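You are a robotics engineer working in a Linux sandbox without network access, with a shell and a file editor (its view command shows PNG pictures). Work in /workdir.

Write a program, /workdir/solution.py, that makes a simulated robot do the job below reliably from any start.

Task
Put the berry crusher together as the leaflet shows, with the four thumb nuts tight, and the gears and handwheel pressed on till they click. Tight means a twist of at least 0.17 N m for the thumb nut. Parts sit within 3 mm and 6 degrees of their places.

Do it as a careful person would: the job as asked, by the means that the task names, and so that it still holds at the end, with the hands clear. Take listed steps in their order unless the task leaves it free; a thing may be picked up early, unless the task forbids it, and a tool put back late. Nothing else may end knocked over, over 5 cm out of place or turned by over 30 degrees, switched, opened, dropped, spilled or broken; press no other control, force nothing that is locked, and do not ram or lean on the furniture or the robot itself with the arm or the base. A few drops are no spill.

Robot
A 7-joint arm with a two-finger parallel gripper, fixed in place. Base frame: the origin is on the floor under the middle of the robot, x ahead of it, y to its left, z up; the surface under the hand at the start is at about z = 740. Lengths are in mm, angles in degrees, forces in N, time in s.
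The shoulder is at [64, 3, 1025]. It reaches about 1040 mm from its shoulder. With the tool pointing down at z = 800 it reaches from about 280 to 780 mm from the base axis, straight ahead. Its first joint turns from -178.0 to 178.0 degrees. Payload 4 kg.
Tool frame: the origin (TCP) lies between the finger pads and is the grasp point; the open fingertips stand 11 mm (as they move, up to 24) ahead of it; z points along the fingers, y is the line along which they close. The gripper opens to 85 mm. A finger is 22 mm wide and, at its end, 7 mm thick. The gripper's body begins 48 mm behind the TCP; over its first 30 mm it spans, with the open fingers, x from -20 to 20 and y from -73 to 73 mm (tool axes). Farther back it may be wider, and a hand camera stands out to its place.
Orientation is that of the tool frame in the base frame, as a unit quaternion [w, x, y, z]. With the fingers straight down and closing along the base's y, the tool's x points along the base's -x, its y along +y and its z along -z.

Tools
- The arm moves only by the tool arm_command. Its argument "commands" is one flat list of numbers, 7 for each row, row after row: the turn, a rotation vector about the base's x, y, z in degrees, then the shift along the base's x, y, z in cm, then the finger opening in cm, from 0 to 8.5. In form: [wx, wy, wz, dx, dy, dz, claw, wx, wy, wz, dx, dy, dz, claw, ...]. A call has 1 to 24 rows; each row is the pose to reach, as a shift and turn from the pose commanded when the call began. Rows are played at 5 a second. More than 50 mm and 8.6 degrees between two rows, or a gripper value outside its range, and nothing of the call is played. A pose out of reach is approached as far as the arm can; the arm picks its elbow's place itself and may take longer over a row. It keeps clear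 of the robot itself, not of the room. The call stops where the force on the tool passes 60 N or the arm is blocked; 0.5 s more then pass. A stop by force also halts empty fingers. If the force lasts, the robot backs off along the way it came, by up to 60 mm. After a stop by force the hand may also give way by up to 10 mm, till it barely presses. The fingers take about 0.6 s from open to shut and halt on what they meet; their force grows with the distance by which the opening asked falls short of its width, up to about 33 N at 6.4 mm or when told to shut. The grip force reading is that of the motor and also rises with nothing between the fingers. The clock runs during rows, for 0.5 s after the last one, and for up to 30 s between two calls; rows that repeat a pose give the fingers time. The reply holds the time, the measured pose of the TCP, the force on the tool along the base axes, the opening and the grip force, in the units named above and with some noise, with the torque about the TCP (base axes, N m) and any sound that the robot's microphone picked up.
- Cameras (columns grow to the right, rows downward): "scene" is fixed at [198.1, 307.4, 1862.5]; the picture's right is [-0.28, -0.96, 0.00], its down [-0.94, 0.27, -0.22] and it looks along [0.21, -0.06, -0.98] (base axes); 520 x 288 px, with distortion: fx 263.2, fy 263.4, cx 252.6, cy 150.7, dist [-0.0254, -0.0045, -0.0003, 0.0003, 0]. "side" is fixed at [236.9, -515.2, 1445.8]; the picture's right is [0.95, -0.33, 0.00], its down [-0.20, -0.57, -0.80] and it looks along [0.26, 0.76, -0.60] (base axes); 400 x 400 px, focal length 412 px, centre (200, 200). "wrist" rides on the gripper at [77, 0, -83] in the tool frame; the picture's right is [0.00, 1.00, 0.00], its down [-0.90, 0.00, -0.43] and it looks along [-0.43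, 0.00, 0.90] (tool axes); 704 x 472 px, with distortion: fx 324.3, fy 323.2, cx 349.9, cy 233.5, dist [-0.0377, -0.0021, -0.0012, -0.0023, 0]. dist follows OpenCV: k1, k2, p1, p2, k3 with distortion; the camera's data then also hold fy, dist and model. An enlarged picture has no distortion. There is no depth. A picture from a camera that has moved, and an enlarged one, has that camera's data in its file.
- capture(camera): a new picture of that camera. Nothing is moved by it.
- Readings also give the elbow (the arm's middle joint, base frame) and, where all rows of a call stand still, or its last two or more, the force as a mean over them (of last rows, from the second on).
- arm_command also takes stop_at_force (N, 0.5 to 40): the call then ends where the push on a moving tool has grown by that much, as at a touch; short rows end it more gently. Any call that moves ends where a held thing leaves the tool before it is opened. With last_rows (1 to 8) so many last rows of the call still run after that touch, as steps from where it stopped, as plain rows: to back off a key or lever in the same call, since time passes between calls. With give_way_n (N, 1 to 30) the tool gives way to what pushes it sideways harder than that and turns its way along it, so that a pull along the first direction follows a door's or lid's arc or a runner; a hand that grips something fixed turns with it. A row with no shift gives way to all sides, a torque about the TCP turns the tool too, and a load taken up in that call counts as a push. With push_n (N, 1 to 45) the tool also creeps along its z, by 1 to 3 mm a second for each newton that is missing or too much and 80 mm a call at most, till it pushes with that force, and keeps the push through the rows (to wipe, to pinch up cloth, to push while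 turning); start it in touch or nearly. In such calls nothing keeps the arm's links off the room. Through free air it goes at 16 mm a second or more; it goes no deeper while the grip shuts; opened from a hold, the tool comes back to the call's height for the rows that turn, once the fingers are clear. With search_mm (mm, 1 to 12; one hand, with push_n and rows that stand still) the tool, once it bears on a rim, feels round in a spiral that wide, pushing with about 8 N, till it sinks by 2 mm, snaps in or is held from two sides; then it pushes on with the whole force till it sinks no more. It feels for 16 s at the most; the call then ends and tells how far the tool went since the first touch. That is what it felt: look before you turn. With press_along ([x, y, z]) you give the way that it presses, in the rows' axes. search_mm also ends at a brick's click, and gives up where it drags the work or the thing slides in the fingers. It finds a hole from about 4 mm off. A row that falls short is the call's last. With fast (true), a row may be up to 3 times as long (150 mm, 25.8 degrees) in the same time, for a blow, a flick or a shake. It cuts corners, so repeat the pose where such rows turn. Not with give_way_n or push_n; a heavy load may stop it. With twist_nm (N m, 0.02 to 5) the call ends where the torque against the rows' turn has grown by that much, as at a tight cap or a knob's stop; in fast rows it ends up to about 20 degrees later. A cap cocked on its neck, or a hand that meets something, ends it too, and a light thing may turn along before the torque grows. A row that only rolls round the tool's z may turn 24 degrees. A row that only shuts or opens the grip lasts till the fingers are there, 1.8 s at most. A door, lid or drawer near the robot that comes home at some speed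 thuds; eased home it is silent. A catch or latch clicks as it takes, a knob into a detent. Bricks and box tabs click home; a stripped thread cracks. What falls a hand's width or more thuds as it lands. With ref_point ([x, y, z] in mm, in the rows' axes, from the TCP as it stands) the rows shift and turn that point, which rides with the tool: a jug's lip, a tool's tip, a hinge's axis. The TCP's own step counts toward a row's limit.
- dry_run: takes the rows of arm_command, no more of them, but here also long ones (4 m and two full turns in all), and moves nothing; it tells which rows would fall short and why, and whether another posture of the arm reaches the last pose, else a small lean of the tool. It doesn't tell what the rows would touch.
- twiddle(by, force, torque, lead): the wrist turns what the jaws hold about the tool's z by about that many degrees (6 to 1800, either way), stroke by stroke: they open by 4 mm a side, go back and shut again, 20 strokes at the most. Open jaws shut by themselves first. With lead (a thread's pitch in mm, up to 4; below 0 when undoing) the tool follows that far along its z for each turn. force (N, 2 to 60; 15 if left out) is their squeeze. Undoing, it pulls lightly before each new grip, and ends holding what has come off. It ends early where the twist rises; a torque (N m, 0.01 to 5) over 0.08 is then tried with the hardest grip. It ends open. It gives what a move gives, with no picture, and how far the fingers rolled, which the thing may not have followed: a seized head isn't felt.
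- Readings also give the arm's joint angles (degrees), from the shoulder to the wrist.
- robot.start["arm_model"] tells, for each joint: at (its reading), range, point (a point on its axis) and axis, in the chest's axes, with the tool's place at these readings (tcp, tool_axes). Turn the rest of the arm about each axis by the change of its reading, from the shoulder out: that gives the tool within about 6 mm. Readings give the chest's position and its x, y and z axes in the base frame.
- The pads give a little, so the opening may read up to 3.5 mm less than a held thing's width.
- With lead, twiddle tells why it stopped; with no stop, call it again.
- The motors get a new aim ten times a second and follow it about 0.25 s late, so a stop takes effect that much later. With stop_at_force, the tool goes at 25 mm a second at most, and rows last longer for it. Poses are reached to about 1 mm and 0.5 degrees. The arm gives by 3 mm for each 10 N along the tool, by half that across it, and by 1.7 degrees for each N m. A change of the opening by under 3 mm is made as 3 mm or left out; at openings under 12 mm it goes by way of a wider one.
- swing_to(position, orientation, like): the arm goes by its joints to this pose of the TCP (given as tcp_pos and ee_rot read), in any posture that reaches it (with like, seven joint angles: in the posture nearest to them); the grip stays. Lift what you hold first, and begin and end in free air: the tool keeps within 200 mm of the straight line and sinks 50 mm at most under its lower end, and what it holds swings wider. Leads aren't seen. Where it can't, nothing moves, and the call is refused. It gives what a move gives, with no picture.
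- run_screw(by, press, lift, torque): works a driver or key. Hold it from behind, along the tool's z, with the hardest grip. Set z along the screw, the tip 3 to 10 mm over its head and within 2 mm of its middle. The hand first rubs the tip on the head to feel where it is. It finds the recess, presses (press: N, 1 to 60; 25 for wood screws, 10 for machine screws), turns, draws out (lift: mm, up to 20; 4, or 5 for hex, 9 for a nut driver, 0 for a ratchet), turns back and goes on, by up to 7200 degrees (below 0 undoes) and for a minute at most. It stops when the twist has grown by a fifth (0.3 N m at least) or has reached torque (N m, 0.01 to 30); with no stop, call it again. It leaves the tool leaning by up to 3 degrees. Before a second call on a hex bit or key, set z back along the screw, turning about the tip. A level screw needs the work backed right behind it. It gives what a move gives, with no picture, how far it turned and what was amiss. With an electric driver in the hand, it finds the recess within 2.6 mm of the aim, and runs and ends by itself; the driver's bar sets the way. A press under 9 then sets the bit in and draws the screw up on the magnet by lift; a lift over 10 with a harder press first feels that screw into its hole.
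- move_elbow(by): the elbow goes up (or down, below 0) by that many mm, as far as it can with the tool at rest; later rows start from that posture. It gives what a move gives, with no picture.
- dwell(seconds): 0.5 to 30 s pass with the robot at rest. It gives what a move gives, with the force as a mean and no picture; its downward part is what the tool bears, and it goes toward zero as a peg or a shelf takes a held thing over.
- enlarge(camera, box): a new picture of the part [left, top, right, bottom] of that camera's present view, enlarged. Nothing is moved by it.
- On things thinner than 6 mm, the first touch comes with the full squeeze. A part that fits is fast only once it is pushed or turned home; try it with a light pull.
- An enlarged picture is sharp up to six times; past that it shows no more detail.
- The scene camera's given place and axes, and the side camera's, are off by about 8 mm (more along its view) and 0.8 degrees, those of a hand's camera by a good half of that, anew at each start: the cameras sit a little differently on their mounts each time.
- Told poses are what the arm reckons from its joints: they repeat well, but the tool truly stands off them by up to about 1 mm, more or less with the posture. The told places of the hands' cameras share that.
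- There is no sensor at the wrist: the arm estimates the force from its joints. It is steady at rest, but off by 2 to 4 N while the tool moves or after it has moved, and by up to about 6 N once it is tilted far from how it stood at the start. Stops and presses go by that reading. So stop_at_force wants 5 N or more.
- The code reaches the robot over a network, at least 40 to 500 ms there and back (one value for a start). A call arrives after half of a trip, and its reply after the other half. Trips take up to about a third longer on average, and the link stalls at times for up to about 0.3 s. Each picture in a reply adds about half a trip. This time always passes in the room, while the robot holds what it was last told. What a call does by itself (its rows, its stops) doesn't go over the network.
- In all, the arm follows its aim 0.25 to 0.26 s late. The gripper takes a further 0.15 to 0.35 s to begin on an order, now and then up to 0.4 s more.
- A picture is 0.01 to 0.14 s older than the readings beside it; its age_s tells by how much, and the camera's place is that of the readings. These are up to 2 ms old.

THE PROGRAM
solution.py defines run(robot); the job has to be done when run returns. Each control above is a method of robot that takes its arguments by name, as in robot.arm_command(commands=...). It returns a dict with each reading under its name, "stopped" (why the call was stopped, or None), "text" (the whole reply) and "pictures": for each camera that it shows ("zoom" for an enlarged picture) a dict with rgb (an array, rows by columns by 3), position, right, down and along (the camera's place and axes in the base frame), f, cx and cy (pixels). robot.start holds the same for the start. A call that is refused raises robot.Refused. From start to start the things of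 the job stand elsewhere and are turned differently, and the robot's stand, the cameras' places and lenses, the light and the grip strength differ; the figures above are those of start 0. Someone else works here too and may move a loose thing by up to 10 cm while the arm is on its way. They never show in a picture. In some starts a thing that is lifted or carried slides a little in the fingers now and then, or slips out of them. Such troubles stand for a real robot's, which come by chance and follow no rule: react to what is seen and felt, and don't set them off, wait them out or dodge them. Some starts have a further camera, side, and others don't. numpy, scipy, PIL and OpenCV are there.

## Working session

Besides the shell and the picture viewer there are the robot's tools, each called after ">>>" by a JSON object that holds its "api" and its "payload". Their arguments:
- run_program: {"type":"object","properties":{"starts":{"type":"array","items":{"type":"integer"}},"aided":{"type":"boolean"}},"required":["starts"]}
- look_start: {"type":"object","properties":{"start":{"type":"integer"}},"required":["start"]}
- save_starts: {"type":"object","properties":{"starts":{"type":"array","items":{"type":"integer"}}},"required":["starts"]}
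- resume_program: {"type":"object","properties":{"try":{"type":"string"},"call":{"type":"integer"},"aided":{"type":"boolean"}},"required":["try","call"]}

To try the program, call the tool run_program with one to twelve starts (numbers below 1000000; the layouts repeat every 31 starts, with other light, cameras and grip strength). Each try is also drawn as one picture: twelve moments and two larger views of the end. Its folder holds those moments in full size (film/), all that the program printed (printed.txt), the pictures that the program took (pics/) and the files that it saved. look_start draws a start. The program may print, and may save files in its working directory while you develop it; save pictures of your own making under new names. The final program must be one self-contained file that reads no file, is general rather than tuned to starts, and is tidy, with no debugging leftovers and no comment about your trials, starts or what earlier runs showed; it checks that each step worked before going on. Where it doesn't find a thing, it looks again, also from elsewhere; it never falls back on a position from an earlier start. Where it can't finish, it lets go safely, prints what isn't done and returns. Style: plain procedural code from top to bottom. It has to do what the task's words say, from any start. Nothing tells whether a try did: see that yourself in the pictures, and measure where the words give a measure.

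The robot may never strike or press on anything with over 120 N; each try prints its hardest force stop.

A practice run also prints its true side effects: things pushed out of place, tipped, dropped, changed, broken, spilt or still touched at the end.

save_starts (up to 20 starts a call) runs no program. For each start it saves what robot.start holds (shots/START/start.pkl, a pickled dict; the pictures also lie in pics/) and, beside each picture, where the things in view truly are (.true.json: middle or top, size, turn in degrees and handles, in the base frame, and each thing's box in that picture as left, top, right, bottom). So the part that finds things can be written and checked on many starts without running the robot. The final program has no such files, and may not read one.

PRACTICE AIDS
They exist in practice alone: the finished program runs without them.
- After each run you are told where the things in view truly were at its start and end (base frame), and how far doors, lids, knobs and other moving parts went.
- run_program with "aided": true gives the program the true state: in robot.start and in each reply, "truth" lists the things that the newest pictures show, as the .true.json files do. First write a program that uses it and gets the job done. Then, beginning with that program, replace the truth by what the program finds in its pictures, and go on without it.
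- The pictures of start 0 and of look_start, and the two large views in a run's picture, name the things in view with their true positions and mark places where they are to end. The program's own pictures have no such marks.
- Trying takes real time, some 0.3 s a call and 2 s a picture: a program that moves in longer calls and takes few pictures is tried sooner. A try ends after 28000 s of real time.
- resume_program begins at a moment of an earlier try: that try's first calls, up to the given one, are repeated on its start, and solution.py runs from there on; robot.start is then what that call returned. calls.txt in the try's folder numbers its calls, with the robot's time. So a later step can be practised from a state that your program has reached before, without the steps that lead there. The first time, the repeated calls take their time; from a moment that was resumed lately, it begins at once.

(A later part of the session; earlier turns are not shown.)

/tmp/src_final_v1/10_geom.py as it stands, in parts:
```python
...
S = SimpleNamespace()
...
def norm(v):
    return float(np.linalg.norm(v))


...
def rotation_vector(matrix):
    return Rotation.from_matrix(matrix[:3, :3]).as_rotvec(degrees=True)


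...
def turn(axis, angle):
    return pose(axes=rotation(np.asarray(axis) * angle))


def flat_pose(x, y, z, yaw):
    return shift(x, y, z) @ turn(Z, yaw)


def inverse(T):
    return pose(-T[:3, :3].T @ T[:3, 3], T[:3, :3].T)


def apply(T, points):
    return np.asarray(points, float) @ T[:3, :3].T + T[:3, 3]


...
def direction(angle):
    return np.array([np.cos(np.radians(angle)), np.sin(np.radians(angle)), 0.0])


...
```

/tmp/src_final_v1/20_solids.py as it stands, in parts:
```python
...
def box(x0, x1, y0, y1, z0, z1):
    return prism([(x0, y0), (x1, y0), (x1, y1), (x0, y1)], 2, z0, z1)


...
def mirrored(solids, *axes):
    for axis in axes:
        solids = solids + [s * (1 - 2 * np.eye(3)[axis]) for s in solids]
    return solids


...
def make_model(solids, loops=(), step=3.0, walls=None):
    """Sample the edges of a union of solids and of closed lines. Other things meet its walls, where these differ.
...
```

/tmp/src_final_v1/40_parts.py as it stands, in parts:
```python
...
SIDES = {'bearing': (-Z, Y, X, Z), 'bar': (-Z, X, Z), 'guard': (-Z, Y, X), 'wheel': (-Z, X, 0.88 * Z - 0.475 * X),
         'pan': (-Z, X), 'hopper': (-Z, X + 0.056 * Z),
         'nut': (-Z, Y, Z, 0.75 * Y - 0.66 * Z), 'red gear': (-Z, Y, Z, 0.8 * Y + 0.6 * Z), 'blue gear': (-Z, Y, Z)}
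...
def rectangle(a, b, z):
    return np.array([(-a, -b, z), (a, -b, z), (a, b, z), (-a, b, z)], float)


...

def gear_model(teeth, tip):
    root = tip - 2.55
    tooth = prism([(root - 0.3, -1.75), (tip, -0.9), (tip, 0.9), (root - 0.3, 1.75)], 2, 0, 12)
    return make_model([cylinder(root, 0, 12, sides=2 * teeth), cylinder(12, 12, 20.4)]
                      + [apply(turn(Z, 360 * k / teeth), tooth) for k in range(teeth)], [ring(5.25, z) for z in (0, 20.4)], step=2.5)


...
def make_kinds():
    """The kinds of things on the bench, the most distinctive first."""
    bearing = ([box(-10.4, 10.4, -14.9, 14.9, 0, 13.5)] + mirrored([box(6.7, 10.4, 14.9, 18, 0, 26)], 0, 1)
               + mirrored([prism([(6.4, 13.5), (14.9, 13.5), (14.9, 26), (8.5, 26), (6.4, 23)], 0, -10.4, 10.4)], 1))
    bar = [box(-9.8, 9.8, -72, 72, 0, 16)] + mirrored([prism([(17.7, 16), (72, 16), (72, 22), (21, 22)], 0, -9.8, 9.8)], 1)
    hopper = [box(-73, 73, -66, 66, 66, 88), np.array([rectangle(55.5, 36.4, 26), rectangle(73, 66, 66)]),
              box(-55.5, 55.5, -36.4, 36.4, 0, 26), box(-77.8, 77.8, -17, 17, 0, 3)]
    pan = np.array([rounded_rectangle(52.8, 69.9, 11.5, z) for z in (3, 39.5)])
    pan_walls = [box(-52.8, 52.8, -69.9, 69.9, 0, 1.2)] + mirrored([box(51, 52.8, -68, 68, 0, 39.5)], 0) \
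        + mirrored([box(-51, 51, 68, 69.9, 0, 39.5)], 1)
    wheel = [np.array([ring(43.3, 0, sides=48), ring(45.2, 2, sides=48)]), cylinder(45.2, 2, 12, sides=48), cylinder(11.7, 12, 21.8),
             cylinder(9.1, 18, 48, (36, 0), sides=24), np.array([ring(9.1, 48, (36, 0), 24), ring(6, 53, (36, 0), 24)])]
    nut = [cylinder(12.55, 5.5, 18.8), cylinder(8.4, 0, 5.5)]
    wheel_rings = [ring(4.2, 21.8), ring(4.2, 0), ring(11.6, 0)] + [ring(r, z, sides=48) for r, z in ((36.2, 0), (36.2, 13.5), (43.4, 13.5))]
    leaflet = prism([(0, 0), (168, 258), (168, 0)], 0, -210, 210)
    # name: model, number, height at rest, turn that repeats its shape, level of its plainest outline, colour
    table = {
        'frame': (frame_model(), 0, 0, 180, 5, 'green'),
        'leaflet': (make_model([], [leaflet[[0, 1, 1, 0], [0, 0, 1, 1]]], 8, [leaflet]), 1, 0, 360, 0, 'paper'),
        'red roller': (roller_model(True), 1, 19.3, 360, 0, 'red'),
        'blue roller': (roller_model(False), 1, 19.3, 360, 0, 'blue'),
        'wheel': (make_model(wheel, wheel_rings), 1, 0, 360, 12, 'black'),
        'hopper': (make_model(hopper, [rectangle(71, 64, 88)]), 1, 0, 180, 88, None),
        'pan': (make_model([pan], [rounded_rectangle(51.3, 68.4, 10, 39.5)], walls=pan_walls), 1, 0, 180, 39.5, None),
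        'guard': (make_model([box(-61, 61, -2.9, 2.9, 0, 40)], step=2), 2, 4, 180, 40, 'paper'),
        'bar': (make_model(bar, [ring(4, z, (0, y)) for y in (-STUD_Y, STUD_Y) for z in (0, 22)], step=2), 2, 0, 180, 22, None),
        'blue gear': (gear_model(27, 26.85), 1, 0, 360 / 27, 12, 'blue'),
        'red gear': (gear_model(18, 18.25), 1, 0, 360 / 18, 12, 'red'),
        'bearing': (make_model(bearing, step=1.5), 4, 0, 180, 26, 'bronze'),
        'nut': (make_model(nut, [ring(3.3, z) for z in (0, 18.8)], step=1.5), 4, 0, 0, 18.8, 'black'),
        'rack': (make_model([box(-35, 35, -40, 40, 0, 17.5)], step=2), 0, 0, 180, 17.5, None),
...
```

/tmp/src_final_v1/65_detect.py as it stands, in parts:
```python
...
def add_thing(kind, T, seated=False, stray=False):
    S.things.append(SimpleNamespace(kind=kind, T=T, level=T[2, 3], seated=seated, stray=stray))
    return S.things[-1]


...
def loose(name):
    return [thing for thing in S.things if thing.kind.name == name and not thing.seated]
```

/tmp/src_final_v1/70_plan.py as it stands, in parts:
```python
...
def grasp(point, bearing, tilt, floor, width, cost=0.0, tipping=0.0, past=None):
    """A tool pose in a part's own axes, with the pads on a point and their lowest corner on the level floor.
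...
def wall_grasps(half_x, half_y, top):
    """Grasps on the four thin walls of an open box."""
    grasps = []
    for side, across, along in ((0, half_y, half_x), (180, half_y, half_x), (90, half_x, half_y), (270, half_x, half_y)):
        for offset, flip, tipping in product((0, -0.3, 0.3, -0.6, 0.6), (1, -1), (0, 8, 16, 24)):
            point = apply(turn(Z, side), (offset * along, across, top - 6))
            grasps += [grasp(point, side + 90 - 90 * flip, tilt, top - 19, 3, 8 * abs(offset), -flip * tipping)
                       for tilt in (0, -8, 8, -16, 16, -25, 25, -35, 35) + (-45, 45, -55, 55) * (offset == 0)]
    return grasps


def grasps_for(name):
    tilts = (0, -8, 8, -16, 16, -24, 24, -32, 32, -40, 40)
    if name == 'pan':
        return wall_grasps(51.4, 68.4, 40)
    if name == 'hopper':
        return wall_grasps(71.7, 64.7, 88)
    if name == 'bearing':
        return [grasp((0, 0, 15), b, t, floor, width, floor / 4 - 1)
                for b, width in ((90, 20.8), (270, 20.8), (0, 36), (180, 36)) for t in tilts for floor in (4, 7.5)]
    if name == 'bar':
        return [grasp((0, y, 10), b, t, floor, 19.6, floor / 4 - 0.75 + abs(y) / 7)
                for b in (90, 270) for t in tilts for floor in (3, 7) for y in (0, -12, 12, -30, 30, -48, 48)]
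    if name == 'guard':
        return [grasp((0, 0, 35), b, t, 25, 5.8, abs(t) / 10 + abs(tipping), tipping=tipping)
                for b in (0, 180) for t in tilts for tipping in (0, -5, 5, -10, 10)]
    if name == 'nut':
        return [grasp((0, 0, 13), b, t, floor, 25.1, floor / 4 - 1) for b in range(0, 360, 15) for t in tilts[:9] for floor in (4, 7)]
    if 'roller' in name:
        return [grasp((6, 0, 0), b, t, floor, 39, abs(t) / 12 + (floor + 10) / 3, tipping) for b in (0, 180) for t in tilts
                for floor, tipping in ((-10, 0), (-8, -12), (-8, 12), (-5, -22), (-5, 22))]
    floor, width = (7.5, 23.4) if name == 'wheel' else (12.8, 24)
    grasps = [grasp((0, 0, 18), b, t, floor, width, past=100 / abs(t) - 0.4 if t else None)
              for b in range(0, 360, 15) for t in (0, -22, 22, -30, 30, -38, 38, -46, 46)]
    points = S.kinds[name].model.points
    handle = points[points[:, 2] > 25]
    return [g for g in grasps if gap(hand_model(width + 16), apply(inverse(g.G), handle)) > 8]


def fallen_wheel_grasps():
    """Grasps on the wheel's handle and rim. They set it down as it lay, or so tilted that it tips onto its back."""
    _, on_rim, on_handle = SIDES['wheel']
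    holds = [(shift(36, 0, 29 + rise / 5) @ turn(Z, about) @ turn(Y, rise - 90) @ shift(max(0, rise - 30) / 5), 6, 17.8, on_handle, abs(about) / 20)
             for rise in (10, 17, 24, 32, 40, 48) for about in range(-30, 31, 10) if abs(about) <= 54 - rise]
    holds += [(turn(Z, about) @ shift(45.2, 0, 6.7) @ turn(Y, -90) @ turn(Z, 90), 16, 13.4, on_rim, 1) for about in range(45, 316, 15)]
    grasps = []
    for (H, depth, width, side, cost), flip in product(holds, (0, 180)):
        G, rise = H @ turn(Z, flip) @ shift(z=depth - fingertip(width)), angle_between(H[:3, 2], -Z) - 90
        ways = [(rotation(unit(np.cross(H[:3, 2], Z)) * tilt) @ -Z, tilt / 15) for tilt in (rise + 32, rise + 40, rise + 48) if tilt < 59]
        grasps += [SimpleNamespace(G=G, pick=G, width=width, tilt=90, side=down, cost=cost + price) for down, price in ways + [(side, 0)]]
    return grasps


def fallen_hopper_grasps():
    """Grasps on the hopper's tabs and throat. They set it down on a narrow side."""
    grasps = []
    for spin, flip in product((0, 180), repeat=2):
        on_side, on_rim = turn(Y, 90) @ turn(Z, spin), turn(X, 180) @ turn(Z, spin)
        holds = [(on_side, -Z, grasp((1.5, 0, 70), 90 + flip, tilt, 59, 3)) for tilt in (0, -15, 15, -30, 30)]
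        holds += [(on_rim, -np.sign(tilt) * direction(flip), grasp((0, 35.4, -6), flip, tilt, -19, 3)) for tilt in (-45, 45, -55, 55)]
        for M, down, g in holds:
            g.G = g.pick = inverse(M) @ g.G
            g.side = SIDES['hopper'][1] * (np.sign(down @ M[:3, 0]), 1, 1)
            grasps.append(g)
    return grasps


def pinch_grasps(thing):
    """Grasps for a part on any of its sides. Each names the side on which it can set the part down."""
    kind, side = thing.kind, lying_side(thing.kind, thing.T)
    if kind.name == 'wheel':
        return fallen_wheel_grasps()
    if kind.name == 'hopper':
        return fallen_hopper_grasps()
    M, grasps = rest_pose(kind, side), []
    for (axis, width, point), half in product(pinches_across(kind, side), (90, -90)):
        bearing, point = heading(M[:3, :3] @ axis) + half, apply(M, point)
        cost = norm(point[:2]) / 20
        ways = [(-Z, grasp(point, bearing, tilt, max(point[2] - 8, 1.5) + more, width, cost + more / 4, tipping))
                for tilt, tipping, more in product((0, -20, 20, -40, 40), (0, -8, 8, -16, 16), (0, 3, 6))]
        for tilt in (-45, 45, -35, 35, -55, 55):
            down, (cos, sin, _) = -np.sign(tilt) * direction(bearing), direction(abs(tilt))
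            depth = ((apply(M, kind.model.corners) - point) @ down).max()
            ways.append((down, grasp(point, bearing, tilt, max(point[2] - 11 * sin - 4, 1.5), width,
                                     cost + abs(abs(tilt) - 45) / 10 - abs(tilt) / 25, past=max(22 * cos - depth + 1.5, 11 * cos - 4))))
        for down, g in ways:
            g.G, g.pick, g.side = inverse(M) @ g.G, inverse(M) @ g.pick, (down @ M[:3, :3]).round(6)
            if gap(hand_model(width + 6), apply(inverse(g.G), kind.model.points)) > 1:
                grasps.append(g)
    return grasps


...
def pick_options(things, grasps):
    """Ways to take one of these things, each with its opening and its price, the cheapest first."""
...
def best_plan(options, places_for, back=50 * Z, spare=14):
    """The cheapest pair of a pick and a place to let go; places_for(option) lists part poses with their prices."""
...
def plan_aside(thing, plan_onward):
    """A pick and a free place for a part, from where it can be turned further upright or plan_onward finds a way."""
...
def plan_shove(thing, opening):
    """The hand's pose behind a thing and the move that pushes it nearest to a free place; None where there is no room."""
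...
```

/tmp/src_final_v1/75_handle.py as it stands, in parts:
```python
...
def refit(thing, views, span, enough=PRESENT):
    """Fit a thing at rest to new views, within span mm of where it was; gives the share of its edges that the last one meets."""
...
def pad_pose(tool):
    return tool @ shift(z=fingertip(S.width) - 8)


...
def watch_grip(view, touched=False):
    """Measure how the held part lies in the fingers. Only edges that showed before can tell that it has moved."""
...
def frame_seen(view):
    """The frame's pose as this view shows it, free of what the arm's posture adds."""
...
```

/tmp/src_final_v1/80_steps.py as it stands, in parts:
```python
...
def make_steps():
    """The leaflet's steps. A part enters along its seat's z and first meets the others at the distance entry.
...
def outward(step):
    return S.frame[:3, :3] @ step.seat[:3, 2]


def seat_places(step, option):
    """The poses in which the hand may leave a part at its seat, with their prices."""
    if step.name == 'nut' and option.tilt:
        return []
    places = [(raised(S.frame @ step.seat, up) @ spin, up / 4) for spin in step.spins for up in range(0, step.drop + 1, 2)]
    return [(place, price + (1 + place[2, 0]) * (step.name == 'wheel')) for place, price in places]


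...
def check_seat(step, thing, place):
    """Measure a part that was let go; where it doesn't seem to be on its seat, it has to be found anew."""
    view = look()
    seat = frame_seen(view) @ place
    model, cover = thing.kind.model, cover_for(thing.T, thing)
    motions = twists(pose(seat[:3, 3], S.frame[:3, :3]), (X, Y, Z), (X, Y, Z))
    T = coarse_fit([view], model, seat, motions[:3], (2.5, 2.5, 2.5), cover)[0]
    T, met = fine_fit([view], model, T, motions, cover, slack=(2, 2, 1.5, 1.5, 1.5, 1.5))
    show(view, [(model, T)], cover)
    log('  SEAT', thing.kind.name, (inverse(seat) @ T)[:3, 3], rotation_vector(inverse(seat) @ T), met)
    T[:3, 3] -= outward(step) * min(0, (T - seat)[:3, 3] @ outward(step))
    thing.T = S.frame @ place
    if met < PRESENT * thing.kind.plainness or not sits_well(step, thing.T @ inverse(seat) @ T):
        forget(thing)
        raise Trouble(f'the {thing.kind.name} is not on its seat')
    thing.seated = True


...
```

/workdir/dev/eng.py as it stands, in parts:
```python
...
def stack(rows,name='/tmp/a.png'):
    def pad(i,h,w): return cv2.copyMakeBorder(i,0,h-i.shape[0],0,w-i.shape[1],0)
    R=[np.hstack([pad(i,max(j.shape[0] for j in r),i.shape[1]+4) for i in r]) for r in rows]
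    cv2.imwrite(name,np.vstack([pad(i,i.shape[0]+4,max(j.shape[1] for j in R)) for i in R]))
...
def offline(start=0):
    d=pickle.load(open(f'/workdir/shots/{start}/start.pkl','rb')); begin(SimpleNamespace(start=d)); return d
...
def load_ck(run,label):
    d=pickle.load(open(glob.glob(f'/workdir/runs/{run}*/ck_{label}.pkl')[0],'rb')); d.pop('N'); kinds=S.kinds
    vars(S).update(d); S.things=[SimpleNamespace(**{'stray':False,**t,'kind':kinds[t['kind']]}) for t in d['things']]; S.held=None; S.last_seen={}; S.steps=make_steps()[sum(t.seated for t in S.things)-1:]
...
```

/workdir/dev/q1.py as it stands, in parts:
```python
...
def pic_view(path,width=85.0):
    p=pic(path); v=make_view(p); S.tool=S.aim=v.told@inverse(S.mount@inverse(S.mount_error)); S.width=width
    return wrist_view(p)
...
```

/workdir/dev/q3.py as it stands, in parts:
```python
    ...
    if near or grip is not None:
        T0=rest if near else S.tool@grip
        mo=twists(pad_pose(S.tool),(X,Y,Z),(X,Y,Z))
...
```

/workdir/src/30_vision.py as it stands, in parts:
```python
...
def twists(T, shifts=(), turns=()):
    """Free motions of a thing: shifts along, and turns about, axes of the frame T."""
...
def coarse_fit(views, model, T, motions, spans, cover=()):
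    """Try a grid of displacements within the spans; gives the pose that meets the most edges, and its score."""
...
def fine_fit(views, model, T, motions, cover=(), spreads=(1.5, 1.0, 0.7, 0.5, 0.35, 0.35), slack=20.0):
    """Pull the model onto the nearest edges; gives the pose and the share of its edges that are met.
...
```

View /tmp/a.png

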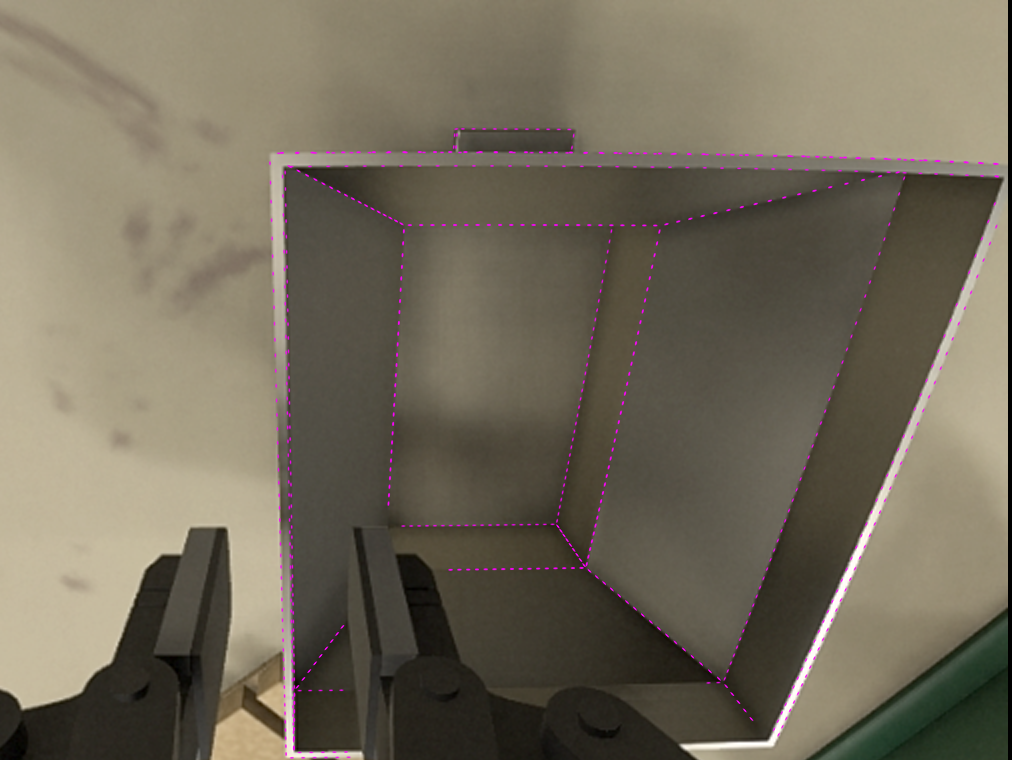

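```bash
cd /workdir; python3 - <<'EOF'
p='src/40_parts.py'
s=open(p).read()
s=s.replace('''def gear_model(teeth, tip):''','''def hopper_model():
    """Sheet walls, 2 mm thick, and two tabs; other things meet it as if it were full."""
    outer, inner = (np.array([rectangle(a - t, b - t, z) for a, b, z in ((56.5, 36, 0), (56.5, 36, 28), (72, 66, 66), (72, 66, 88))])
                    for t in (0, 2))
    sheets = [np.stack([outer[i:i + 2, k - 1], outer[i:i + 2, k], inner[i:i + 2, k], inner[i:i + 2, k - 1]], 1)
              for i in range(3) for k in range(4)]
    tabs = mirrored([box(56, 77.8, -16.7, 16.7, 0, 3)], 0)
    return make_model(sheets + tabs, [inner[2]], walls=[outer[i:i + 2] for i in range(3)] + tabs)


def gear_model(teeth, tip):''')
a=s.index("    hopper = [box(-73"); b=s.index("    pan = np.array([rounded")
s=s[:a]+s[b:]
s=s.replace("(make_model(hopper, [rectangle(71, 64, 88)]), 1","(hopper_model(), 1")
open(p,'w').write(s)
p='src/70_plan.py'
s=open(p).read()
s=s.replace("wall_grasps(71.7, 64.7, 88)","wall_grasps(71, 65, 88)").replace("grasp((0, 35.4, -6)","grasp((0, 35, -6)")
open(p,'w').write(s)
EOF
cat > /tmp/x.py <<'EOF'
exec(open('dev/eng.py').read())
offline(0); m=S.kinds['hopper'].model; p=m.points
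print(len(p))
import collections
print(collections.Counter((round(a[2]),round(abs(a[0]),1)) for a,t in zip(p,m.tangents) if abs(t[1])>.99))
print(collections.Counter((round(a[2]),round(abs(a[1]),1)) for a,t in zip(p,m.tangents) if abs(t[0])>.99))
print(sum(abs(m.tangents[:,2])>.1), m.smooth.sum())
EOF
python3 /tmp/x.py
```

```text
1998
Counter({(66, np.float64(72.0)): 176, (28, np.float64(54.5)): 92, (88, np.float64(72.0)): 88, (88, np.float64(70.0)): 86, (66, np.float64(70.0)): 86, (0, np.float64(54.5)): 46, (0, np.float64(56.5)): 24, (0, np.float64(77.8)): 22, (3, np.float64(77.8)): 22})
Counter({(66, np.float64(66.0)): 192, (28, np.float64(34.0)): 144, (88, np.float64(66.0)): 96, (88, np.float64(64.0)): 94, (66, np.float64(64.0)): 94, (0, np.float64(36.0)): 76, (0, np.float64(34.0)): 72, (0, np.float64(16.7)): 28, (3, np.float64(16.7)): 28})
532 0
```

```bash
cd /workdir; sed -i 's/^        T0=rest if near else S.tool@grip/        T0=rest if near else S.tool@grip if f!=files[-1] else T/; s/^stack(\[\[ims\[-1\]\]\]).*/stack([[i[:720,400:] for i in ims[-2:]]])/' dev/q3.py; python3 dev/q3.py 027_start19 45 | cut -c1-125 | awk 'NR<14 || NR>34'
```

```text
/656 rest [-309.    59.9  163. ] hop [-0.5 -2.3 -0.2] [-1.2 -0.1 -0.4] 0.76 grip [  0.6  62.6 163.3] F None
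/658 rest [-307.    59.6  124.6] hop [-0.4 -2.6  0.6] [-1.2  0.  -0.3] 0.73 grip [  1.7  64.4 124.2] F None
/660 rest [-306.3   59.9   93.4] hop [-0.2 -2.3  0.5] [ 0.2  0.  -0.2] 0.89 grip [ 0.6 65.3 93.1] F None
/662 rest [-306.3   59.9   93.5] hop [-0.6 -2.4  0.5] [0.2 0.1 0.1] 0.9 grip [ 1.1 65.4 93. ] F None
/667 seat [ -1.9 -65.9 263.4] hop [-0.9 -2.3 56.2] [-1.1 -0.5 -0. ] 0.92 grip [ 1.2 64.2 93.7] F [-0.6  0.1  0.2]
/669 seat [ -1.3 -66.4 247.2] hop [-1.8 -1.8 40.8] [-0.6  0.3 -0. ] 0.87 grip [ 1.2 64.1 93.6] F [-0.3 -0.1  0.1]
/674 seat [ -1.  -65.6 235.2] hop [-1.5 -0.8 28.9] [-0.6  0.3 -0. ] 0.92 grip [ 1.2 64.1 93.6] F [-0.4 -0.3 -0. ]
/676 seat [ -0.4 -64.6 209.4] hop [-4.1  1.1  4.4] [-0.   2.7  0. ] 0.94 grip [ 4.  64.2 93.1] F [-0.3 -0.3 -0.3]
/678 seat [  0.4 -64.8 252.3] hop [-2.9  0.6 46.7] [-0.1  2.6 -0.1] 0.9 grip [ 3.9 64.2 93.3] F [-0.4 -0.1  0.2]
/680 seat [ -1.1 -65.6 246.8] hop [-5.1 -0.4 41. ] [-0.3  3.  -0. ] 0.89 grip [ 3.9 64.1 93.3] F [-0.4 -0.2  0.1]
/685 seat [ -1.6 -65.1 234.8] hop [-5.8  0.3 29.2] [-0.3  3.  -0. ] 0.88 grip [ 3.9 64.1 93.3] F [-0.2 -0.4 -0. ]
/687 seat [ -1.4 -65.9 209.4] hop [-5.4 -0.4  4.2] [-0.1  2.9 -0. ] 0.93 grip [ 3.9 64.4 93. ] F [-0.3 -0.2 -0.1]
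/689 seat [ -1.5 -66.2 253. ] hop [-5.1 -0.8 47.4] [-0.1  2.9 -0.1] 0.91 grip [ 3.9 64.2 93.3] F [-0.4 -0.1  0.1]
/752 seat [ -3.9 -67.4 234.4] hop [-8.2 -1.9 28.9] [-0.1  3.1  0. ] 0.91 grip [ 4.  64.  93.3] F [-0.4 -0.2  0.1]
/754 seat [ -3.6 -66.9 209.4] hop [-7.7 -1.   4.3] [0.3 3.  0.2] 0.92 grip [ 4.  64.6 92.8] F [-0.4 -0.1  0.2]
/756 seat [ -4.2 -67.1 251.7] hop [-8.  -2.1 46.1] [-0.2  3.   0. ] 0.91 grip [ 3.9 64.2 93.2] F [-0.6  0.2  0.1]
/758 seat [ -0.2 -67.4 246.4] hop [-4.1 -2.  40.7] [-0.2  3.   0. ] 0.88 grip [ 3.9 64.1 93.2] F [-0.5 -0.2  0.2]
/764 seat [ -0.1 -67.2 234.4] hop [-4.4 -1.9 28.8] [-0.3  3.   0. ] 0.89 grip [ 4.  64.1 93.3] F [-0.2 -0.3  0. ]
/766 seat [ -0.6 -67.  209.2] hop [-4.5 -0.8  4.1] [0.3 2.8 0.1] 0.92 grip [ 4.  64.5 93.1] F [-0.3 -0.4 -0.1]
/768 seat [ -0.7 -66.9 252.7] hop [-4.2 -1.2 47.1] [0.  2.8 0. ] 0.9 grip [ 4.  64.2 93.2] F [-0.6 -0.2  0.2]
/770 seat [ -3.7 -63.9 246.8] hop [-8.1  1.1 40.8] [-0.3  3.3 -0.1] 0.88 grip [ 4.  64.1 93.3] F [-0.4  0.   0.4]
/775 seat [ -3.2 -63.7 235.1] hop [-7.7  0.9 28.9] [-0.6  3.3 -0.1] 0.9 grip [ 4.  64.1 93.3] F [-0.4 -0.   0.2]
/777 seat [ -2.7 -63.9 207.2] hop [-6.8  1.5  4.3] [-0.1  2.9 -0.3] 0.91 grip [ 4.1 64.5 90.7] F [-0.2 -0.2 -0.3]
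/780 seat [ -3.  -64.2 250.4] hop [-6.8  1.2  3.7] [ 0.1  2.8 -0.3] 0.86 grip [  3.6  64.3 134.2] F [-0.7  0.   0. ]
```

View /tmp/a.png

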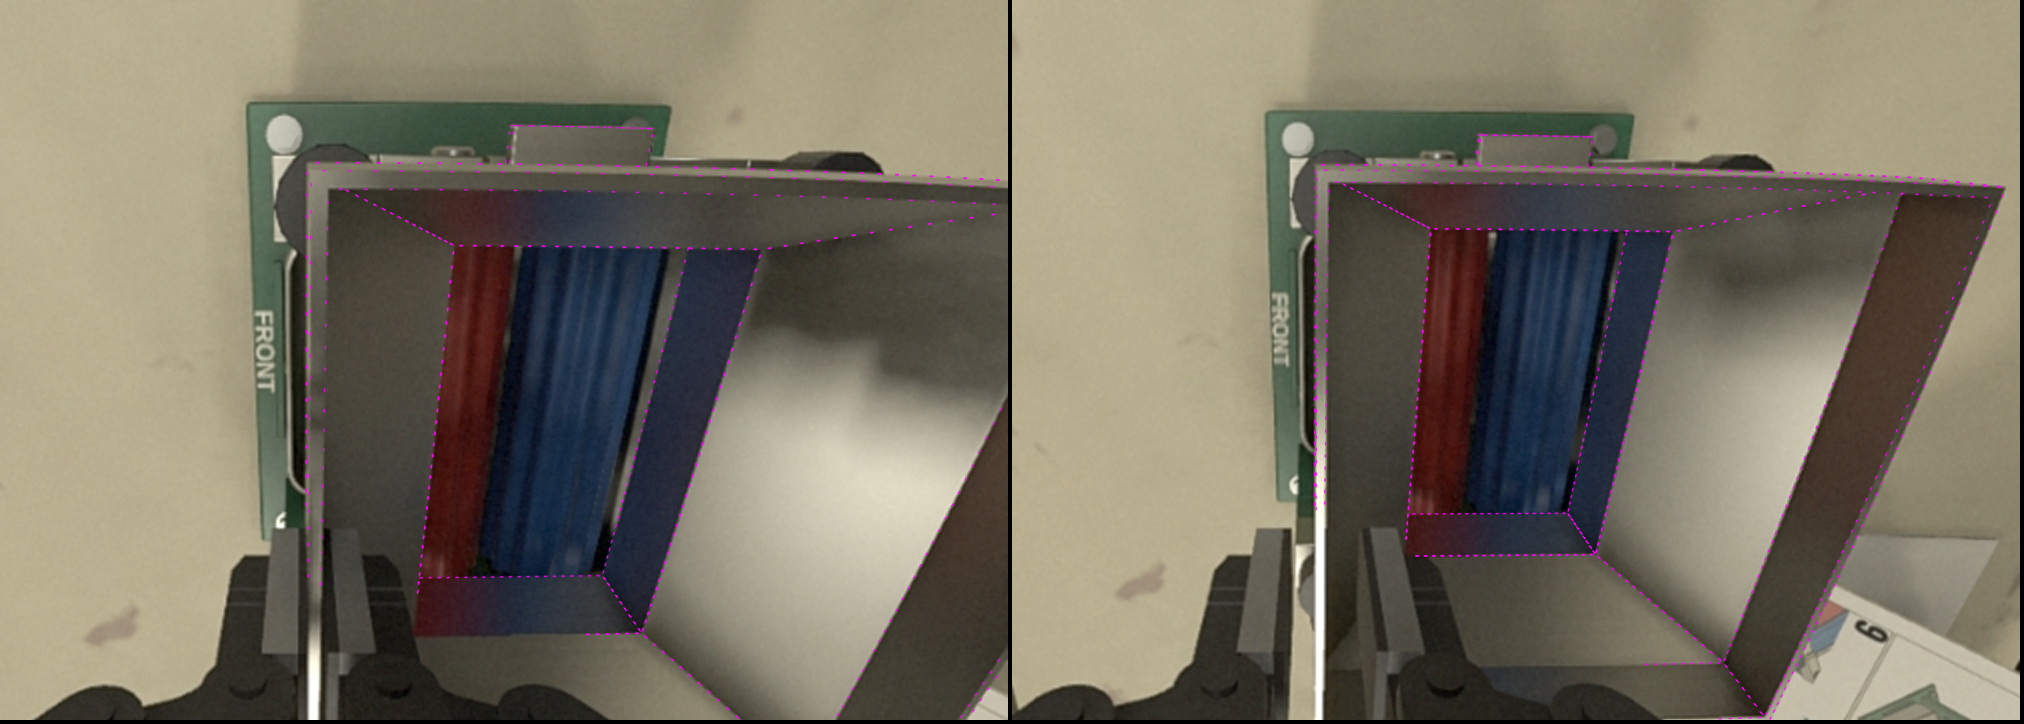

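```bash
cd /workdir; python3 - <<'EOF'
p='src/40_parts.py'
s=open(p).read()
s=s.replace("X + 0.056 * Z","X + 0.068 * Z")
open(p,'w').write(s)
p='src/70_plan.py'
s=open(p).read()
s=s.replace('''def fallen_wheel_grasps():
    """Grasps on the wheel's handle and rim. They set it down as it lay, or so tilted that it tips onto its back."""''','''def wheel_grasps():
    """Grasps on the wheel's handle and rim. They set it down as it lay, or so tilted that it tips onto its back."""''')
s=s.replace('''    grasps = []
    for (H, depth, width, side, cost), flip in product(holds, (0, 180)):''','''    grasps = [grasp((36, 0, 38), b, t, 24, 17.8, 2) for b in range(0, 360, 20) for t in (0, -15, 15, -30, 30, -40, 40, -50, 50, -58, 58)]
    for (H, depth, width, side, cost), flip in product(holds, (0, 180)):''')
s=s.replace("return fallen_wheel_grasps()","return wheel_grasps()")
open(p,'w').write(s)
EOF
cat > dev/q6.py <<'EOF'
# reach map: decision for a part at rest, by radius and turn
exec(open('dev/eng.py').read())
def log(*a): pass
def stage(run,k):
    load_ck(run,'s0'); S.shunned=[]; steps=make_steps()
    for st in steps[:k]:
        th=min(loose(st.name),key=lambda t:norm(t.T[:2,3]-S.shoulder[:2])); th.T=S.frame@st.seat; th.seated=True
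    return steps[k]
def decide(step,things):
    grasps=grasps_for(step.name)
    onward=lambda things: best_plan(pick_options(things, grasps), lambda option: seat_places(step, option), outward(step) * (step.entry + 32), 5)
    p=onward(things)
    if p: return f'p{abs(p[0].tilt)}'
    for th in things:
        p=plan_aside(th,onward)
        if p: return f'A{abs(p[0].tilt)}'+('h' if p[0].width==17.8 else '')
    th=things[0]
    return 'shove' if plan_shove(th,min(norm(th.kind.model.high - th.kind.model.low) / 4, 30)) else 'NONE'
if __name__=='__main__':
    offline(20)
    for run in ('027_start20','027_start21'):
        step=stage(run,17); t=time.time(); print(run,decide(step,loose('wheel')),round(time.time()-t,1),flush=True)
    for k in map(int,sys.argv[1:]):
        for r in (760,820,880,920,960,990):
            out=[]; t=time.time()
            for yaw in (0,45,90,135,180) if k not in(11,15,16) else (0,):
                step=stage('027_start21',k); th=loose(step.name)[0]
                S.things=[x for x in S.things if x.seated or x is th]
                th.T=flat_pose(*(S.shoulder+r*direction(-2))[:2],th.T[2,3],yaw-2)
                out.append(decide(step,[th]))
            print(step.name,r,out,round(time.time()-t),flush=True)
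EOF
(python3 dev/q6.py 17 15 16 11 > /tmp/o1 2>&1 & python3 dev/q6.py 0 1 5 7 9 18 > /tmp/o2 2>&1; wait); cat /tmp/o1 /tmp/o2
```

```text
027_start20 A30h 1.0
027_start21 A50h 0.7
wheel 760 ['p46', 'p46', 'p38', 'p46', 'p46'] 1
wheel 820 ['p46', 'p46', 'A30h', 'p46', 'p46'] 2
wheel 880 ['p46', 'p46', 'A40h', 'A30h', 'p46'] 2
wheel 920 ['p46', 'p46', 'A50h', 'A40h', 'p46'] 2
wheel 960 ['p46', 'A58h', 'A50h', 'A50h', 'p46'] 3
wheel 990 ['NONE', 'NONE', 'A58h', 'A50h', 'A58h'] 15
blue gear 760 ['p46'] 1
blue gear 820 ['p46'] 0
blue gear 880 ['p46'] 0
blue gear 920 ['p46'] 0
blue gear 960 ['p46'] 0
blue gear 990 ['NONE'] 5
red gear 760 ['p46'] 0
red gear 820 ['p46'] 0
red gear 880 ['p46'] 0
red gear 920 ['p46'] 0
red gear 960 ['p46'] 0
red gear 990 ['NONE'] 4
nut 760 ['A16'] 2
nut 820 ['A24'] 2
nut 880 ['A40'] 2
nut 920 ['A40'] 2
nut 960 ['NONE'] 5
nut 990 ['NONE'] 5
027_start20 A30h 1.0
027_start21 A50h 0.7
pan 760 ['p16', 'p8', 'p0', 'p8', 'p16'] 4
pan 820 ['p16', 'p16', 'p0', 'p16', 'p16'] 4
pan 880 ['A35', 'p16', 'p0', 'p16', 'A35'] 8
pan 920 ['A45', 'p16', 'p0', 'p16', 'A45'] 6
pan 960 ['A55', 'A55', 'A55', 'A55', 'A55'] 9
pan 990 ['A55', 'A55', 'A55', 'A55', 'A55'] 8
bearing 760 ['A16', 'p24', 'p16', 'p24', 'A16'] 1
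bearing 820 ['A24', 'p40', 'p24', 'p40', 'A24'] 1
bearing 880 ['A40', 'A40', 'p40', 'A40', 'A40'] 2
bearing 920 ['A40', 'A40', 'p40', 'A40', 'A40'] 2
bearing 960 ['NONE', 'NONE', 'NONE', 'NONE', 'NONE'] 15
bearing 990 ['NONE', 'NONE', 'NONE', 'NONE', 'NONE'] 15
blue roller 760 ['p16', 'p16', 'p0', 'p16', 'p16'] 0
blue roller 820 ['p24', 'p32', 'p0', 'p32', 'p24'] 0
blue roller 880 ['p40', 'p40', 'NONE', 'p40', 'p32'] 6
blue roller 920 ['p40', 'p40', 'NONE', 'p40', 'p40'] 6
blue roller 960 ['NONE', 'NONE', 'NONE', 'NONE', 'NONE'] 27
blue roller 990 ['NONE', 'NONE', 'NONE', 'NONE', 'NONE'] 28
guard 760 ['p16', 'p16', 'p0', 'p16', 'p16'] 7
guard 820 ['p24', 'p32', 'NONE', 'p32', 'p24'] 4
guard 880 ['p32', 'A40', 'NONE', 'A40', 'p32'] 8
guard 920 ['p40', 'A40', 'NONE', 'A40', 'p40'] 8
guard 960 ['NONE', 'NONE', 'NONE', 'NONE', 'NONE'] 9
guard 990 ['NONE', 'NONE', 'NONE', 'NONE', 'NONE'] 9
bar 760 ['A0', 'p24', 'p16', 'p24', 'A0'] 5
bar 820 ['NONE', 'p32', 'p24', 'p32', 'NONE'] 7
bar 880 ['NONE', 'p40', 'p32', 'p40', 'NONE'] 6
bar 920 ['NONE', 'A40', 'p40', 'A40', 'NONE'] 8
bar 960 ['NONE', 'NONE', 'p40', 'NONE', 'NONE'] 10
bar 990 ['NONE', 'NONE', 'p40', 'NONE', 'NONE'] 10
hopper 760 ['p16', 'p8', 'p16', 'p8', 'p16'] 3
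hopper 820 ['p25', 'p25', 'p25', 'p25', 'p25'] 3
hopper 880 ['p35', 'p45', 'p35', 'p45', 'p35'] 3
hopper 920 ['p45', 'p55', 'p45', 'p55', 'p45'] 3
hopper 960 ['p55', 'p55', 'p55', 'p55', 'p55'] 3
hopper 990 ['p55', 'p55', 'p55', 'p55', 'p55'] 3
```

```bash
cd /workdir; sed -i 's/for tilt, tipping, more in product((0, -20, 20, -40, 40), (0, -8, 8, -16, 16), (0, 3, 6))\]/for tilt, tipping, more in product((0, -20, 20, -40, 40, -54, 54), (0, -8, 8, -16, 16), (0, 3, 6))]/' src/70_plan.py; grep -n "54, 54" src/70_plan.py; cat dev/l7.py; cat > dev/q7.py <<'EOF'
# replay the hopper's in-hand tracking and seat check of a final-build run
exec(open('dev/q1.py').read().split("if __name__")[0])
def log(*a):
    if a[0].strip() in ('moved','SEAT'): print('   ',*a)
for run in sys.argv[1:]:
    offline(int(run.split('start')[1])); load_ck(run,'s0')
    hop=loose('hopper')[0]; steps=make_steps(); S.things=[S.things[0],hop]
    for st in steps[:-1]: add_thing(S.kinds[st.name],S.frame@st.seat,seated=True)
    files=sorted(glob.glob(f'runs/{run}/pics/*.json'))[-70:]; tools=[pic_view(f).tool for f in files]
    near=[i for i,T in enumerate(tools) if norm(T[:2,3]-hop.T[:2,3])<130 and norm(T[:2,3]-S.frame[:2,3])>150][-4:]
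    if len(near)<4: print(run,'?'); continue
    views=[]
    for i,span in zip(near,(8,2,2)): views.append(pic_view(files[i],23)); refit(hop,views,span)
    v=pic_view(files[near[3]],2); T=fine_fit([v],hop.kind.model,hop.T,twists(pad_pose(S.tool),(X,Y,Z),(X,Y,Z)),slack=3)[0]
    hop.grip=inverse(S.tool)@T; hop.anchors,hop.shown,hop.width,S.held,S.opening=[hop.grip],[],3,hop,0; print(run)
    for f in files[near[3]:-1][:11]:
        v=pic_view(f,2); t=apply(inverse(S.frame),S.tool[:3,3]); watch_grip(v,touched=t[2]<215 and norm(t[:2])<100)
        D=inverse(frame_seen(v)@steps[-1].seat)@hop.T; D=D@turn(Z,180*(D[0,0]<0))
        if norm(t[:2])<100: print('  ',f[-14:-11],D[:3,3].round(1),rotation_vector(D).round(1),hop.grip[:3,3].round(1))
    place=steps[-1].seat@turn(Z,180*((inverse(S.frame)@hop.T)[0,0]<0)); S.held=None
    def look(): return pic_view(files[-1],13)
    try: check_seat(steps[-1],hop,place)
    except Trouble as e: print('   TROUBLE',e)
EOF
(python3 dev/q7.py 027_start19 027_start16 027_start17 027_start18 > /tmp/o1 2>&1 & python3 dev/q7.py 027_start22 027_start23 027_start24 027_start25 > /tmp/o2 2>&1; wait); cat /tmp/o1 /tmp/o2
```

```text
98:                for tilt, tipping, more in product((0, -20, 20, -40, 40, -54, 54), (0, -8, 8, -16, 16), (0, 3, 6))]
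# replay identify for the first inspect after each drop of the given runs
exec(open('dev/eng.py').read()); import re
offline(0); ims=[]; quiet='-v' not in sys.argv
_log=log
def log(*a):
    if not quiet or a[0]=='FOUND': _log('     ',*a)
for spec in [a for a in sys.argv[1:] if a!='-v']:
    run,_,only=spec.partition(':')
    L=open(glob.glob(f'runs/{run}*/log.txt')[0]).read().split('\n')
    for i,l in enumerate(L):
        m=re.match(r'## DROP (.*?) natural \[(.*?)\]',l)
        if not m or only and m[1]!=only: continue
        ns=[int(x.split()[1]) for x in L[i:i+8] if x.startswith('   view')][:3]
        old=next((x for x in L[i:i+40] if x.startswith('FOUND '+m[1])),'not found at once')
        load_ck(run,'s0'); world(run,ns[0]); S.held=None; kind=S.kinds[m[1]]; S.steps=make_steps()[sum(t.seated for t in S.things)-1:]
        S.things=[t for t in S.things]; G=pose(apply(S.frame,eval(m[2])),S.frame[:3,:3]); views=[rv(run,k) for k in ns]
        print('==',run,m[1],m[2],'| old',old[:75]); t=time.time(); ok=identify(kind,views,G); print('     ',ok,round(time.time()-t),'s',flush=True)
027_start19
        moved 0.7120701451025749 [np.float64(0.9095672433839047)]
   667 [-0.6 -1.8 55.6] [-0.6 -0.6 -0. ] [ 0.9 64.7 94.3]
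   669 [-1.6 -1.3 40.4] [-0.2  0.2 -0. ] [ 1.  64.6 94.2]
   674 [-1.3 -0.5 28.4] [-0.2  0.2 -0. ] [ 1.  64.6 94.2]
        moved 0.5834316647609102 [np.float64(0.9577864040591693), np.float64(0.9611677801781776), np.float64(0.9695695123320647), np.float64(0.9706452198111997)]
   676 [-3.6  1.5  3.7] [0.3 2.4 0. ] [ 3.5 64.7 93.7]
   678 [-2.7  0.9 46.4] [ 0.2  2.5 -0.1] [ 3.8 64.5 93.6]
   680 [-4.9 -0.4 40.7] [-0.   2.9 -0.1] [ 3.8 64.5 93.7]
   685 [-5.6  0.4 28.7] [-0.1  2.9 -0.1] [ 3.7 64.4 93.7]
   687 [-5.2 -0.   3.8] [0.2 2.8 0. ] [ 3.8 64.7 93.4]
   689 [-5.  -0.6 47.1] [ 0.1  2.8 -0.1] [ 3.7 64.5 93.6]
   692 [-3.5  0.4 40.5] [ 0.1  2.8 -0.1] [ 3.7 64.5 93.7]
      SEAT hopper [-3.62  2.9  -0.6 ] [ 1.03  0.87 -0.16] 0.5742666898479613
   TROUBLE the hopper is not on its seat
027_start16
        moved 0.6285447560804229 [np.float64(0.9187717933867053)]
   629 [-1.   2.2 58.1] [ 1.2 -0.   0.2] [-0.6 69.4 94. ]
   631 [-2.5 -0.  42.2] [-0.4  0.8 -0. ] [-0.5 69.4 94. ]
   636 [-2.  -1.  30.3] [-0.6  0.7 -0.1] [-0.5 69.4 94. ]
   638 [-1.8 -0.6  6.3] [-0.5  0.3 -0.1] [-0.5 69.6 93.8]
   640 [-2.  -0.1 47. ] [-0.4  0.4 -0.1] [-0.4 69.4 93.9]
   642 [-1.2 -0.6 42.4] [-0.4  0.4 -0.1] [-0.4 69.4 93.9]
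   647 [-2.2 -0.3 29.9] [-0.5  0.8 -0.1] [-0.5 69.4 94. ]
   649 [-2.3 -0.5  6. ] [-0.5  0.6 -0.2] [-0.5 69.6 93.7]
   651 [-2.2 -0.  47. ] [-0.4  0.7 -0.1] [-0.4 69.5 93.8]
   653 [-0.5 -0.5 41.3] [-0.4  0.8 -0.1] [-0.4 69.4 93.9]
      SEAT hopper [1.26 0.27 0.13] [-0.05  0.05 -0.21] 0.8171571877702759
027_start17
        moved 0.5992868145349545 [np.float64(0.8798499534026292)]
   735 [ 0.6  0.6 56.9] [0.5 0.1 0.2] [ 0.3 64.1 93.4]
   737 [ 0.4  1.5 41.4] [0.7 0.5 0.1] [ 0.3 64.  93.3]
   743 [ 0.8  0.9 29.2] [0.7 0.5 0.1] [ 0.3 64.  93.3]
        moved 0.7068227387660093 [np.float64(0.9269450086313945), np.float64(0.9282222503484178), np.float64(0.9292357486112695)]
   745 [0.4 0.6 0.6] [0.3 0.3 0.1] [ 0.3 64.5 92.7]
      SEAT hopper [0.96 0.86 0.32] [ 0.08 -0.04 -0.01] 0.8540576987876025
027_start18
        moved 0.6442462249708331 [np.float64(0.9057312657776426)]
   667 [-0.7 -1.2 56.9] [ 0.7 -0.3 -0. ] [ 0.8 63.6 93.6]
   669 [-0.2 -1.7 41.3] [ 0.6 -0.8 -0.1] [ 0.9 63.6 93.7]
   674 [-0.  -1.  29.5] [ 0.7 -0.7 -0.1] [ 0.9 63.7 93.7]
   676 [-0.1  0.   1.1] [ 1.2 -0.5 -0.1] [ 0.9 64.1 93.1]
      SEAT hopper [0.48 0.24 0.17] [-0.03 -0.09 -0.29] 0.8658978575534483
027_start22
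Traceback (most recent call last):
  File "/workdir/dev/q7.py", line 17, in <module>
    v=pic_view(f,2); t=apply(inverse(S.frame),S.tool[:3,3]); watch_grip(v,touched=t[2]<215 and norm(t[:2])<100)
                                                             ~~~~~~~~~~^^^^^^^^^^^^^^^^^^^^^^^^^^^^^^^^^^^^^^^^
  File "/workdir/src/75_handle.py", line 73, in watch_grip
    raise Trouble(f'the {thing.kind.name} is not in the fingers as it should be')
Trouble: the hopper is not in the fingers as it should be
```

```bash
cd /workdir; python3 - <<'EOF'
p='src/80_steps.py'
s=open(p).read()
s=s.replace("""    T = coarse_fit([view], model, seat, motions[:3], (2.5, 2.5, 2.5), cover)[0]
""","""    T = coarse_fit([view], model, seat, motions[:3], (7 if step.name == 'hopper' else 2.5,) * 3, cover)[0]
""")
open(p,'w').write(s)
s=open('dev/q7.py').read()
s=s.replace("if len(near)<4","print([files[i][-14:-11] for i in near],[round(tools[i][2,3]) for i in near])\n    if len(near)<4")
s=s.replace("; watch_grip(v,touched=t[2]<215 and norm(t[:2])<100)","\n        try: watch_grip(v,touched=t[2]<215 and norm(t[:2])<100)\n        except Trouble as e: print(f,e); continue")
open('dev/q7.py','w').write(s)
EOF
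(python3 dev/q7.py 027_start19 027_start16 027_start17 027_start18 | grep -v "^   [0-9]\|moved" > /tmp/o1 2>&1 & python3 dev/q7.py 027_start22 027_start23 027_start24 027_start25 > /tmp/o2 2>&1; wait); cat /tmp/o1 /tmp/o2 | cut -c1-130
```

```text
['656', '658', '660', '662'] [903, 865, 833, 833]
027_start19
      SEAT hopper [-5.29  2.08  1.13] [ 0.54  0.6  -0.23] 0.6552678438624
   TROUBLE the hopper is not on its seat
['619', '621', '623', '625'] [902, 864, 833, 833]
027_start16
      SEAT hopper [1.26 0.26 0.13] [-0.06  0.05 -0.21] 0.8170933873987304
['724', '726', '728', '730'] [903, 864, 833, 833]
027_start17
      SEAT hopper [0.96 0.86 0.32] [ 0.08 -0.04 -0.01] 0.8548452383228967
['655', '657', '659', '661'] [903, 865, 833, 833]
027_start18
      SEAT hopper [0.46 0.21 0.13] [-0.06 -0.08 -0.29] 0.8650350232913978
['709', '711', '714', '716'] [898, 864, 835, 835]
027_start22
runs/027_start22/pics/716_wrist.json the hopper is not in the fingers as it should be
runs/027_start22/pics/720_wrist.json the hopper is not in the fingers as it should be
runs/027_start22/pics/722_wrist.json the hopper is not in the fingers as it should be
runs/027_start22/pics/727_wrist.json the hopper is not in the fingers as it should be
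runs/027_start22/pics/729_wrist.json the hopper is not in the fingers as it should be
      SEAT hopper [-0.94  0.17  0.01] [-0.02  0.    0.13] 0.8227520446735985
['658', '660', '662', '664'] [903, 864, 832, 833]
027_start23
        moved 0.44693417820016046 [np.float64(0.7602320458939957), np.float64(0.7845683123161947), np.float64(0.5920357027678135)]
   668 [ 1.   0.5 56. ] [-0.7  0.2  0.1] [ 0.  64.2 94.4]
   670 [ 0.7  0.8 41.9] [-1.   0.1  0.1] [ 0.1 64.3 94.4]
   676 [ 0.7 -0.1 29.6] [-1.   0.1  0.1] [ 0.1 64.3 94.4]
   678 [ 1.   0.4 -0.1] [-1.2 -0.2  0.1] [ 0.1 64.4 94.3]
      SEAT hopper [0.96 1.47 0.34] [ 0.24 -0.32  0.07] 0.847550250970287
['681', '683', '685', '687'] [903, 866, 833, 833]
027_start24
        moved 0.4722480775453819 [np.float64(0.9066015949523097), np.float64(0.9117943345781812)]
   692 [-0.4  4.  57. ] [1.8 0.  0.2] [-11.8  69.9  94.6]
   694 [-1.5  0.6 41. ] [ 0.  -0.1  0.2] [-11.7  69.8  94.5]
   699 [-2.   0.1 31.1] [-0.3  0.5 -0.1] [-11.6  69.8  94.5]
   701 [-2.1 -0.3  5.4] [-0.1  0.2 -0.2] [-11.7  70.   94.3]
   703 [-2.2 -0.6 42.8] [-0.3  0.4 -0.1] [-11.6  69.9  94.4]
   705 [-2.3  0.5 42.2] [-0.3  0.4 -0.2] [-11.6  69.8  94.5]
   710 [-2.  -0.6 30.3] [-0.3  0.5 -0.1] [-11.6  69.8  94.5]
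   712 [-1.7 -0.9  5.5] [-0.3  0.2 -0.2] [-11.7  69.9  94.4]
   714 [-1.9 -0.2 46.6] [-0.3  0.3 -0.1] [-11.6  69.8  94.5]
   716 [ 0.1 -0.  42.2] [-0.3  0.3 -0.1] [-11.6  69.8  94.5]
      SEAT hopper [0.51 0.59 0.2 ] [ 0.   -0.   -0.16] 0.8815779063622179
['661', '663', '665', '667'] [902, 865, 833, 833]
027_start25
        moved 0.4979833698502156 [np.float64(0.9302490294136726), np.float64(0.93107520587331)]
   671 [-2.5  1.6 55.5] [0.3 0.9 0.1] [-0.6 69.9 93.8]
   673 [-2.5  3.4 41.5] [0.4 0.5 0. ] [-0.5 69.8 93.7]
   678 [-1.3  3.3 30.2] [0.1 0.3 0.1] [-0.5 69.8 93.7]
   680 [-1.7  3.5  5.9] [0. 0. 0.] [-0.6 70.  93.4]
   682 [-1.4  3.1 41.3] [0.1 0.2 0. ] [-0.6 69.9 93.6]
   684 [-2.4  2.6 42.6] [0.1 0.2 0.1] [-0.6 69.9 93.6]
   693 [-1.7  2.5 30.4] [0.  0.3 0.1] [-0.6 69.8 93.7]
   695 [-1.5  3.2  5.8] [-0.1  0.1  0. ] [-0.7 70.  93.5]
   697 [-1.3  3.6 46.4] [0.  0.2 0. ] [-0.7 69.9 93.6]
   699 [-0.1  3.1 42.3] [-0.   0.2  0. ] [-0.7 69.8 93.6]
      SEAT hopper [-0.11  0.23  0.22] [-0.07  0.08  0.19] 0.8767620146984428
```

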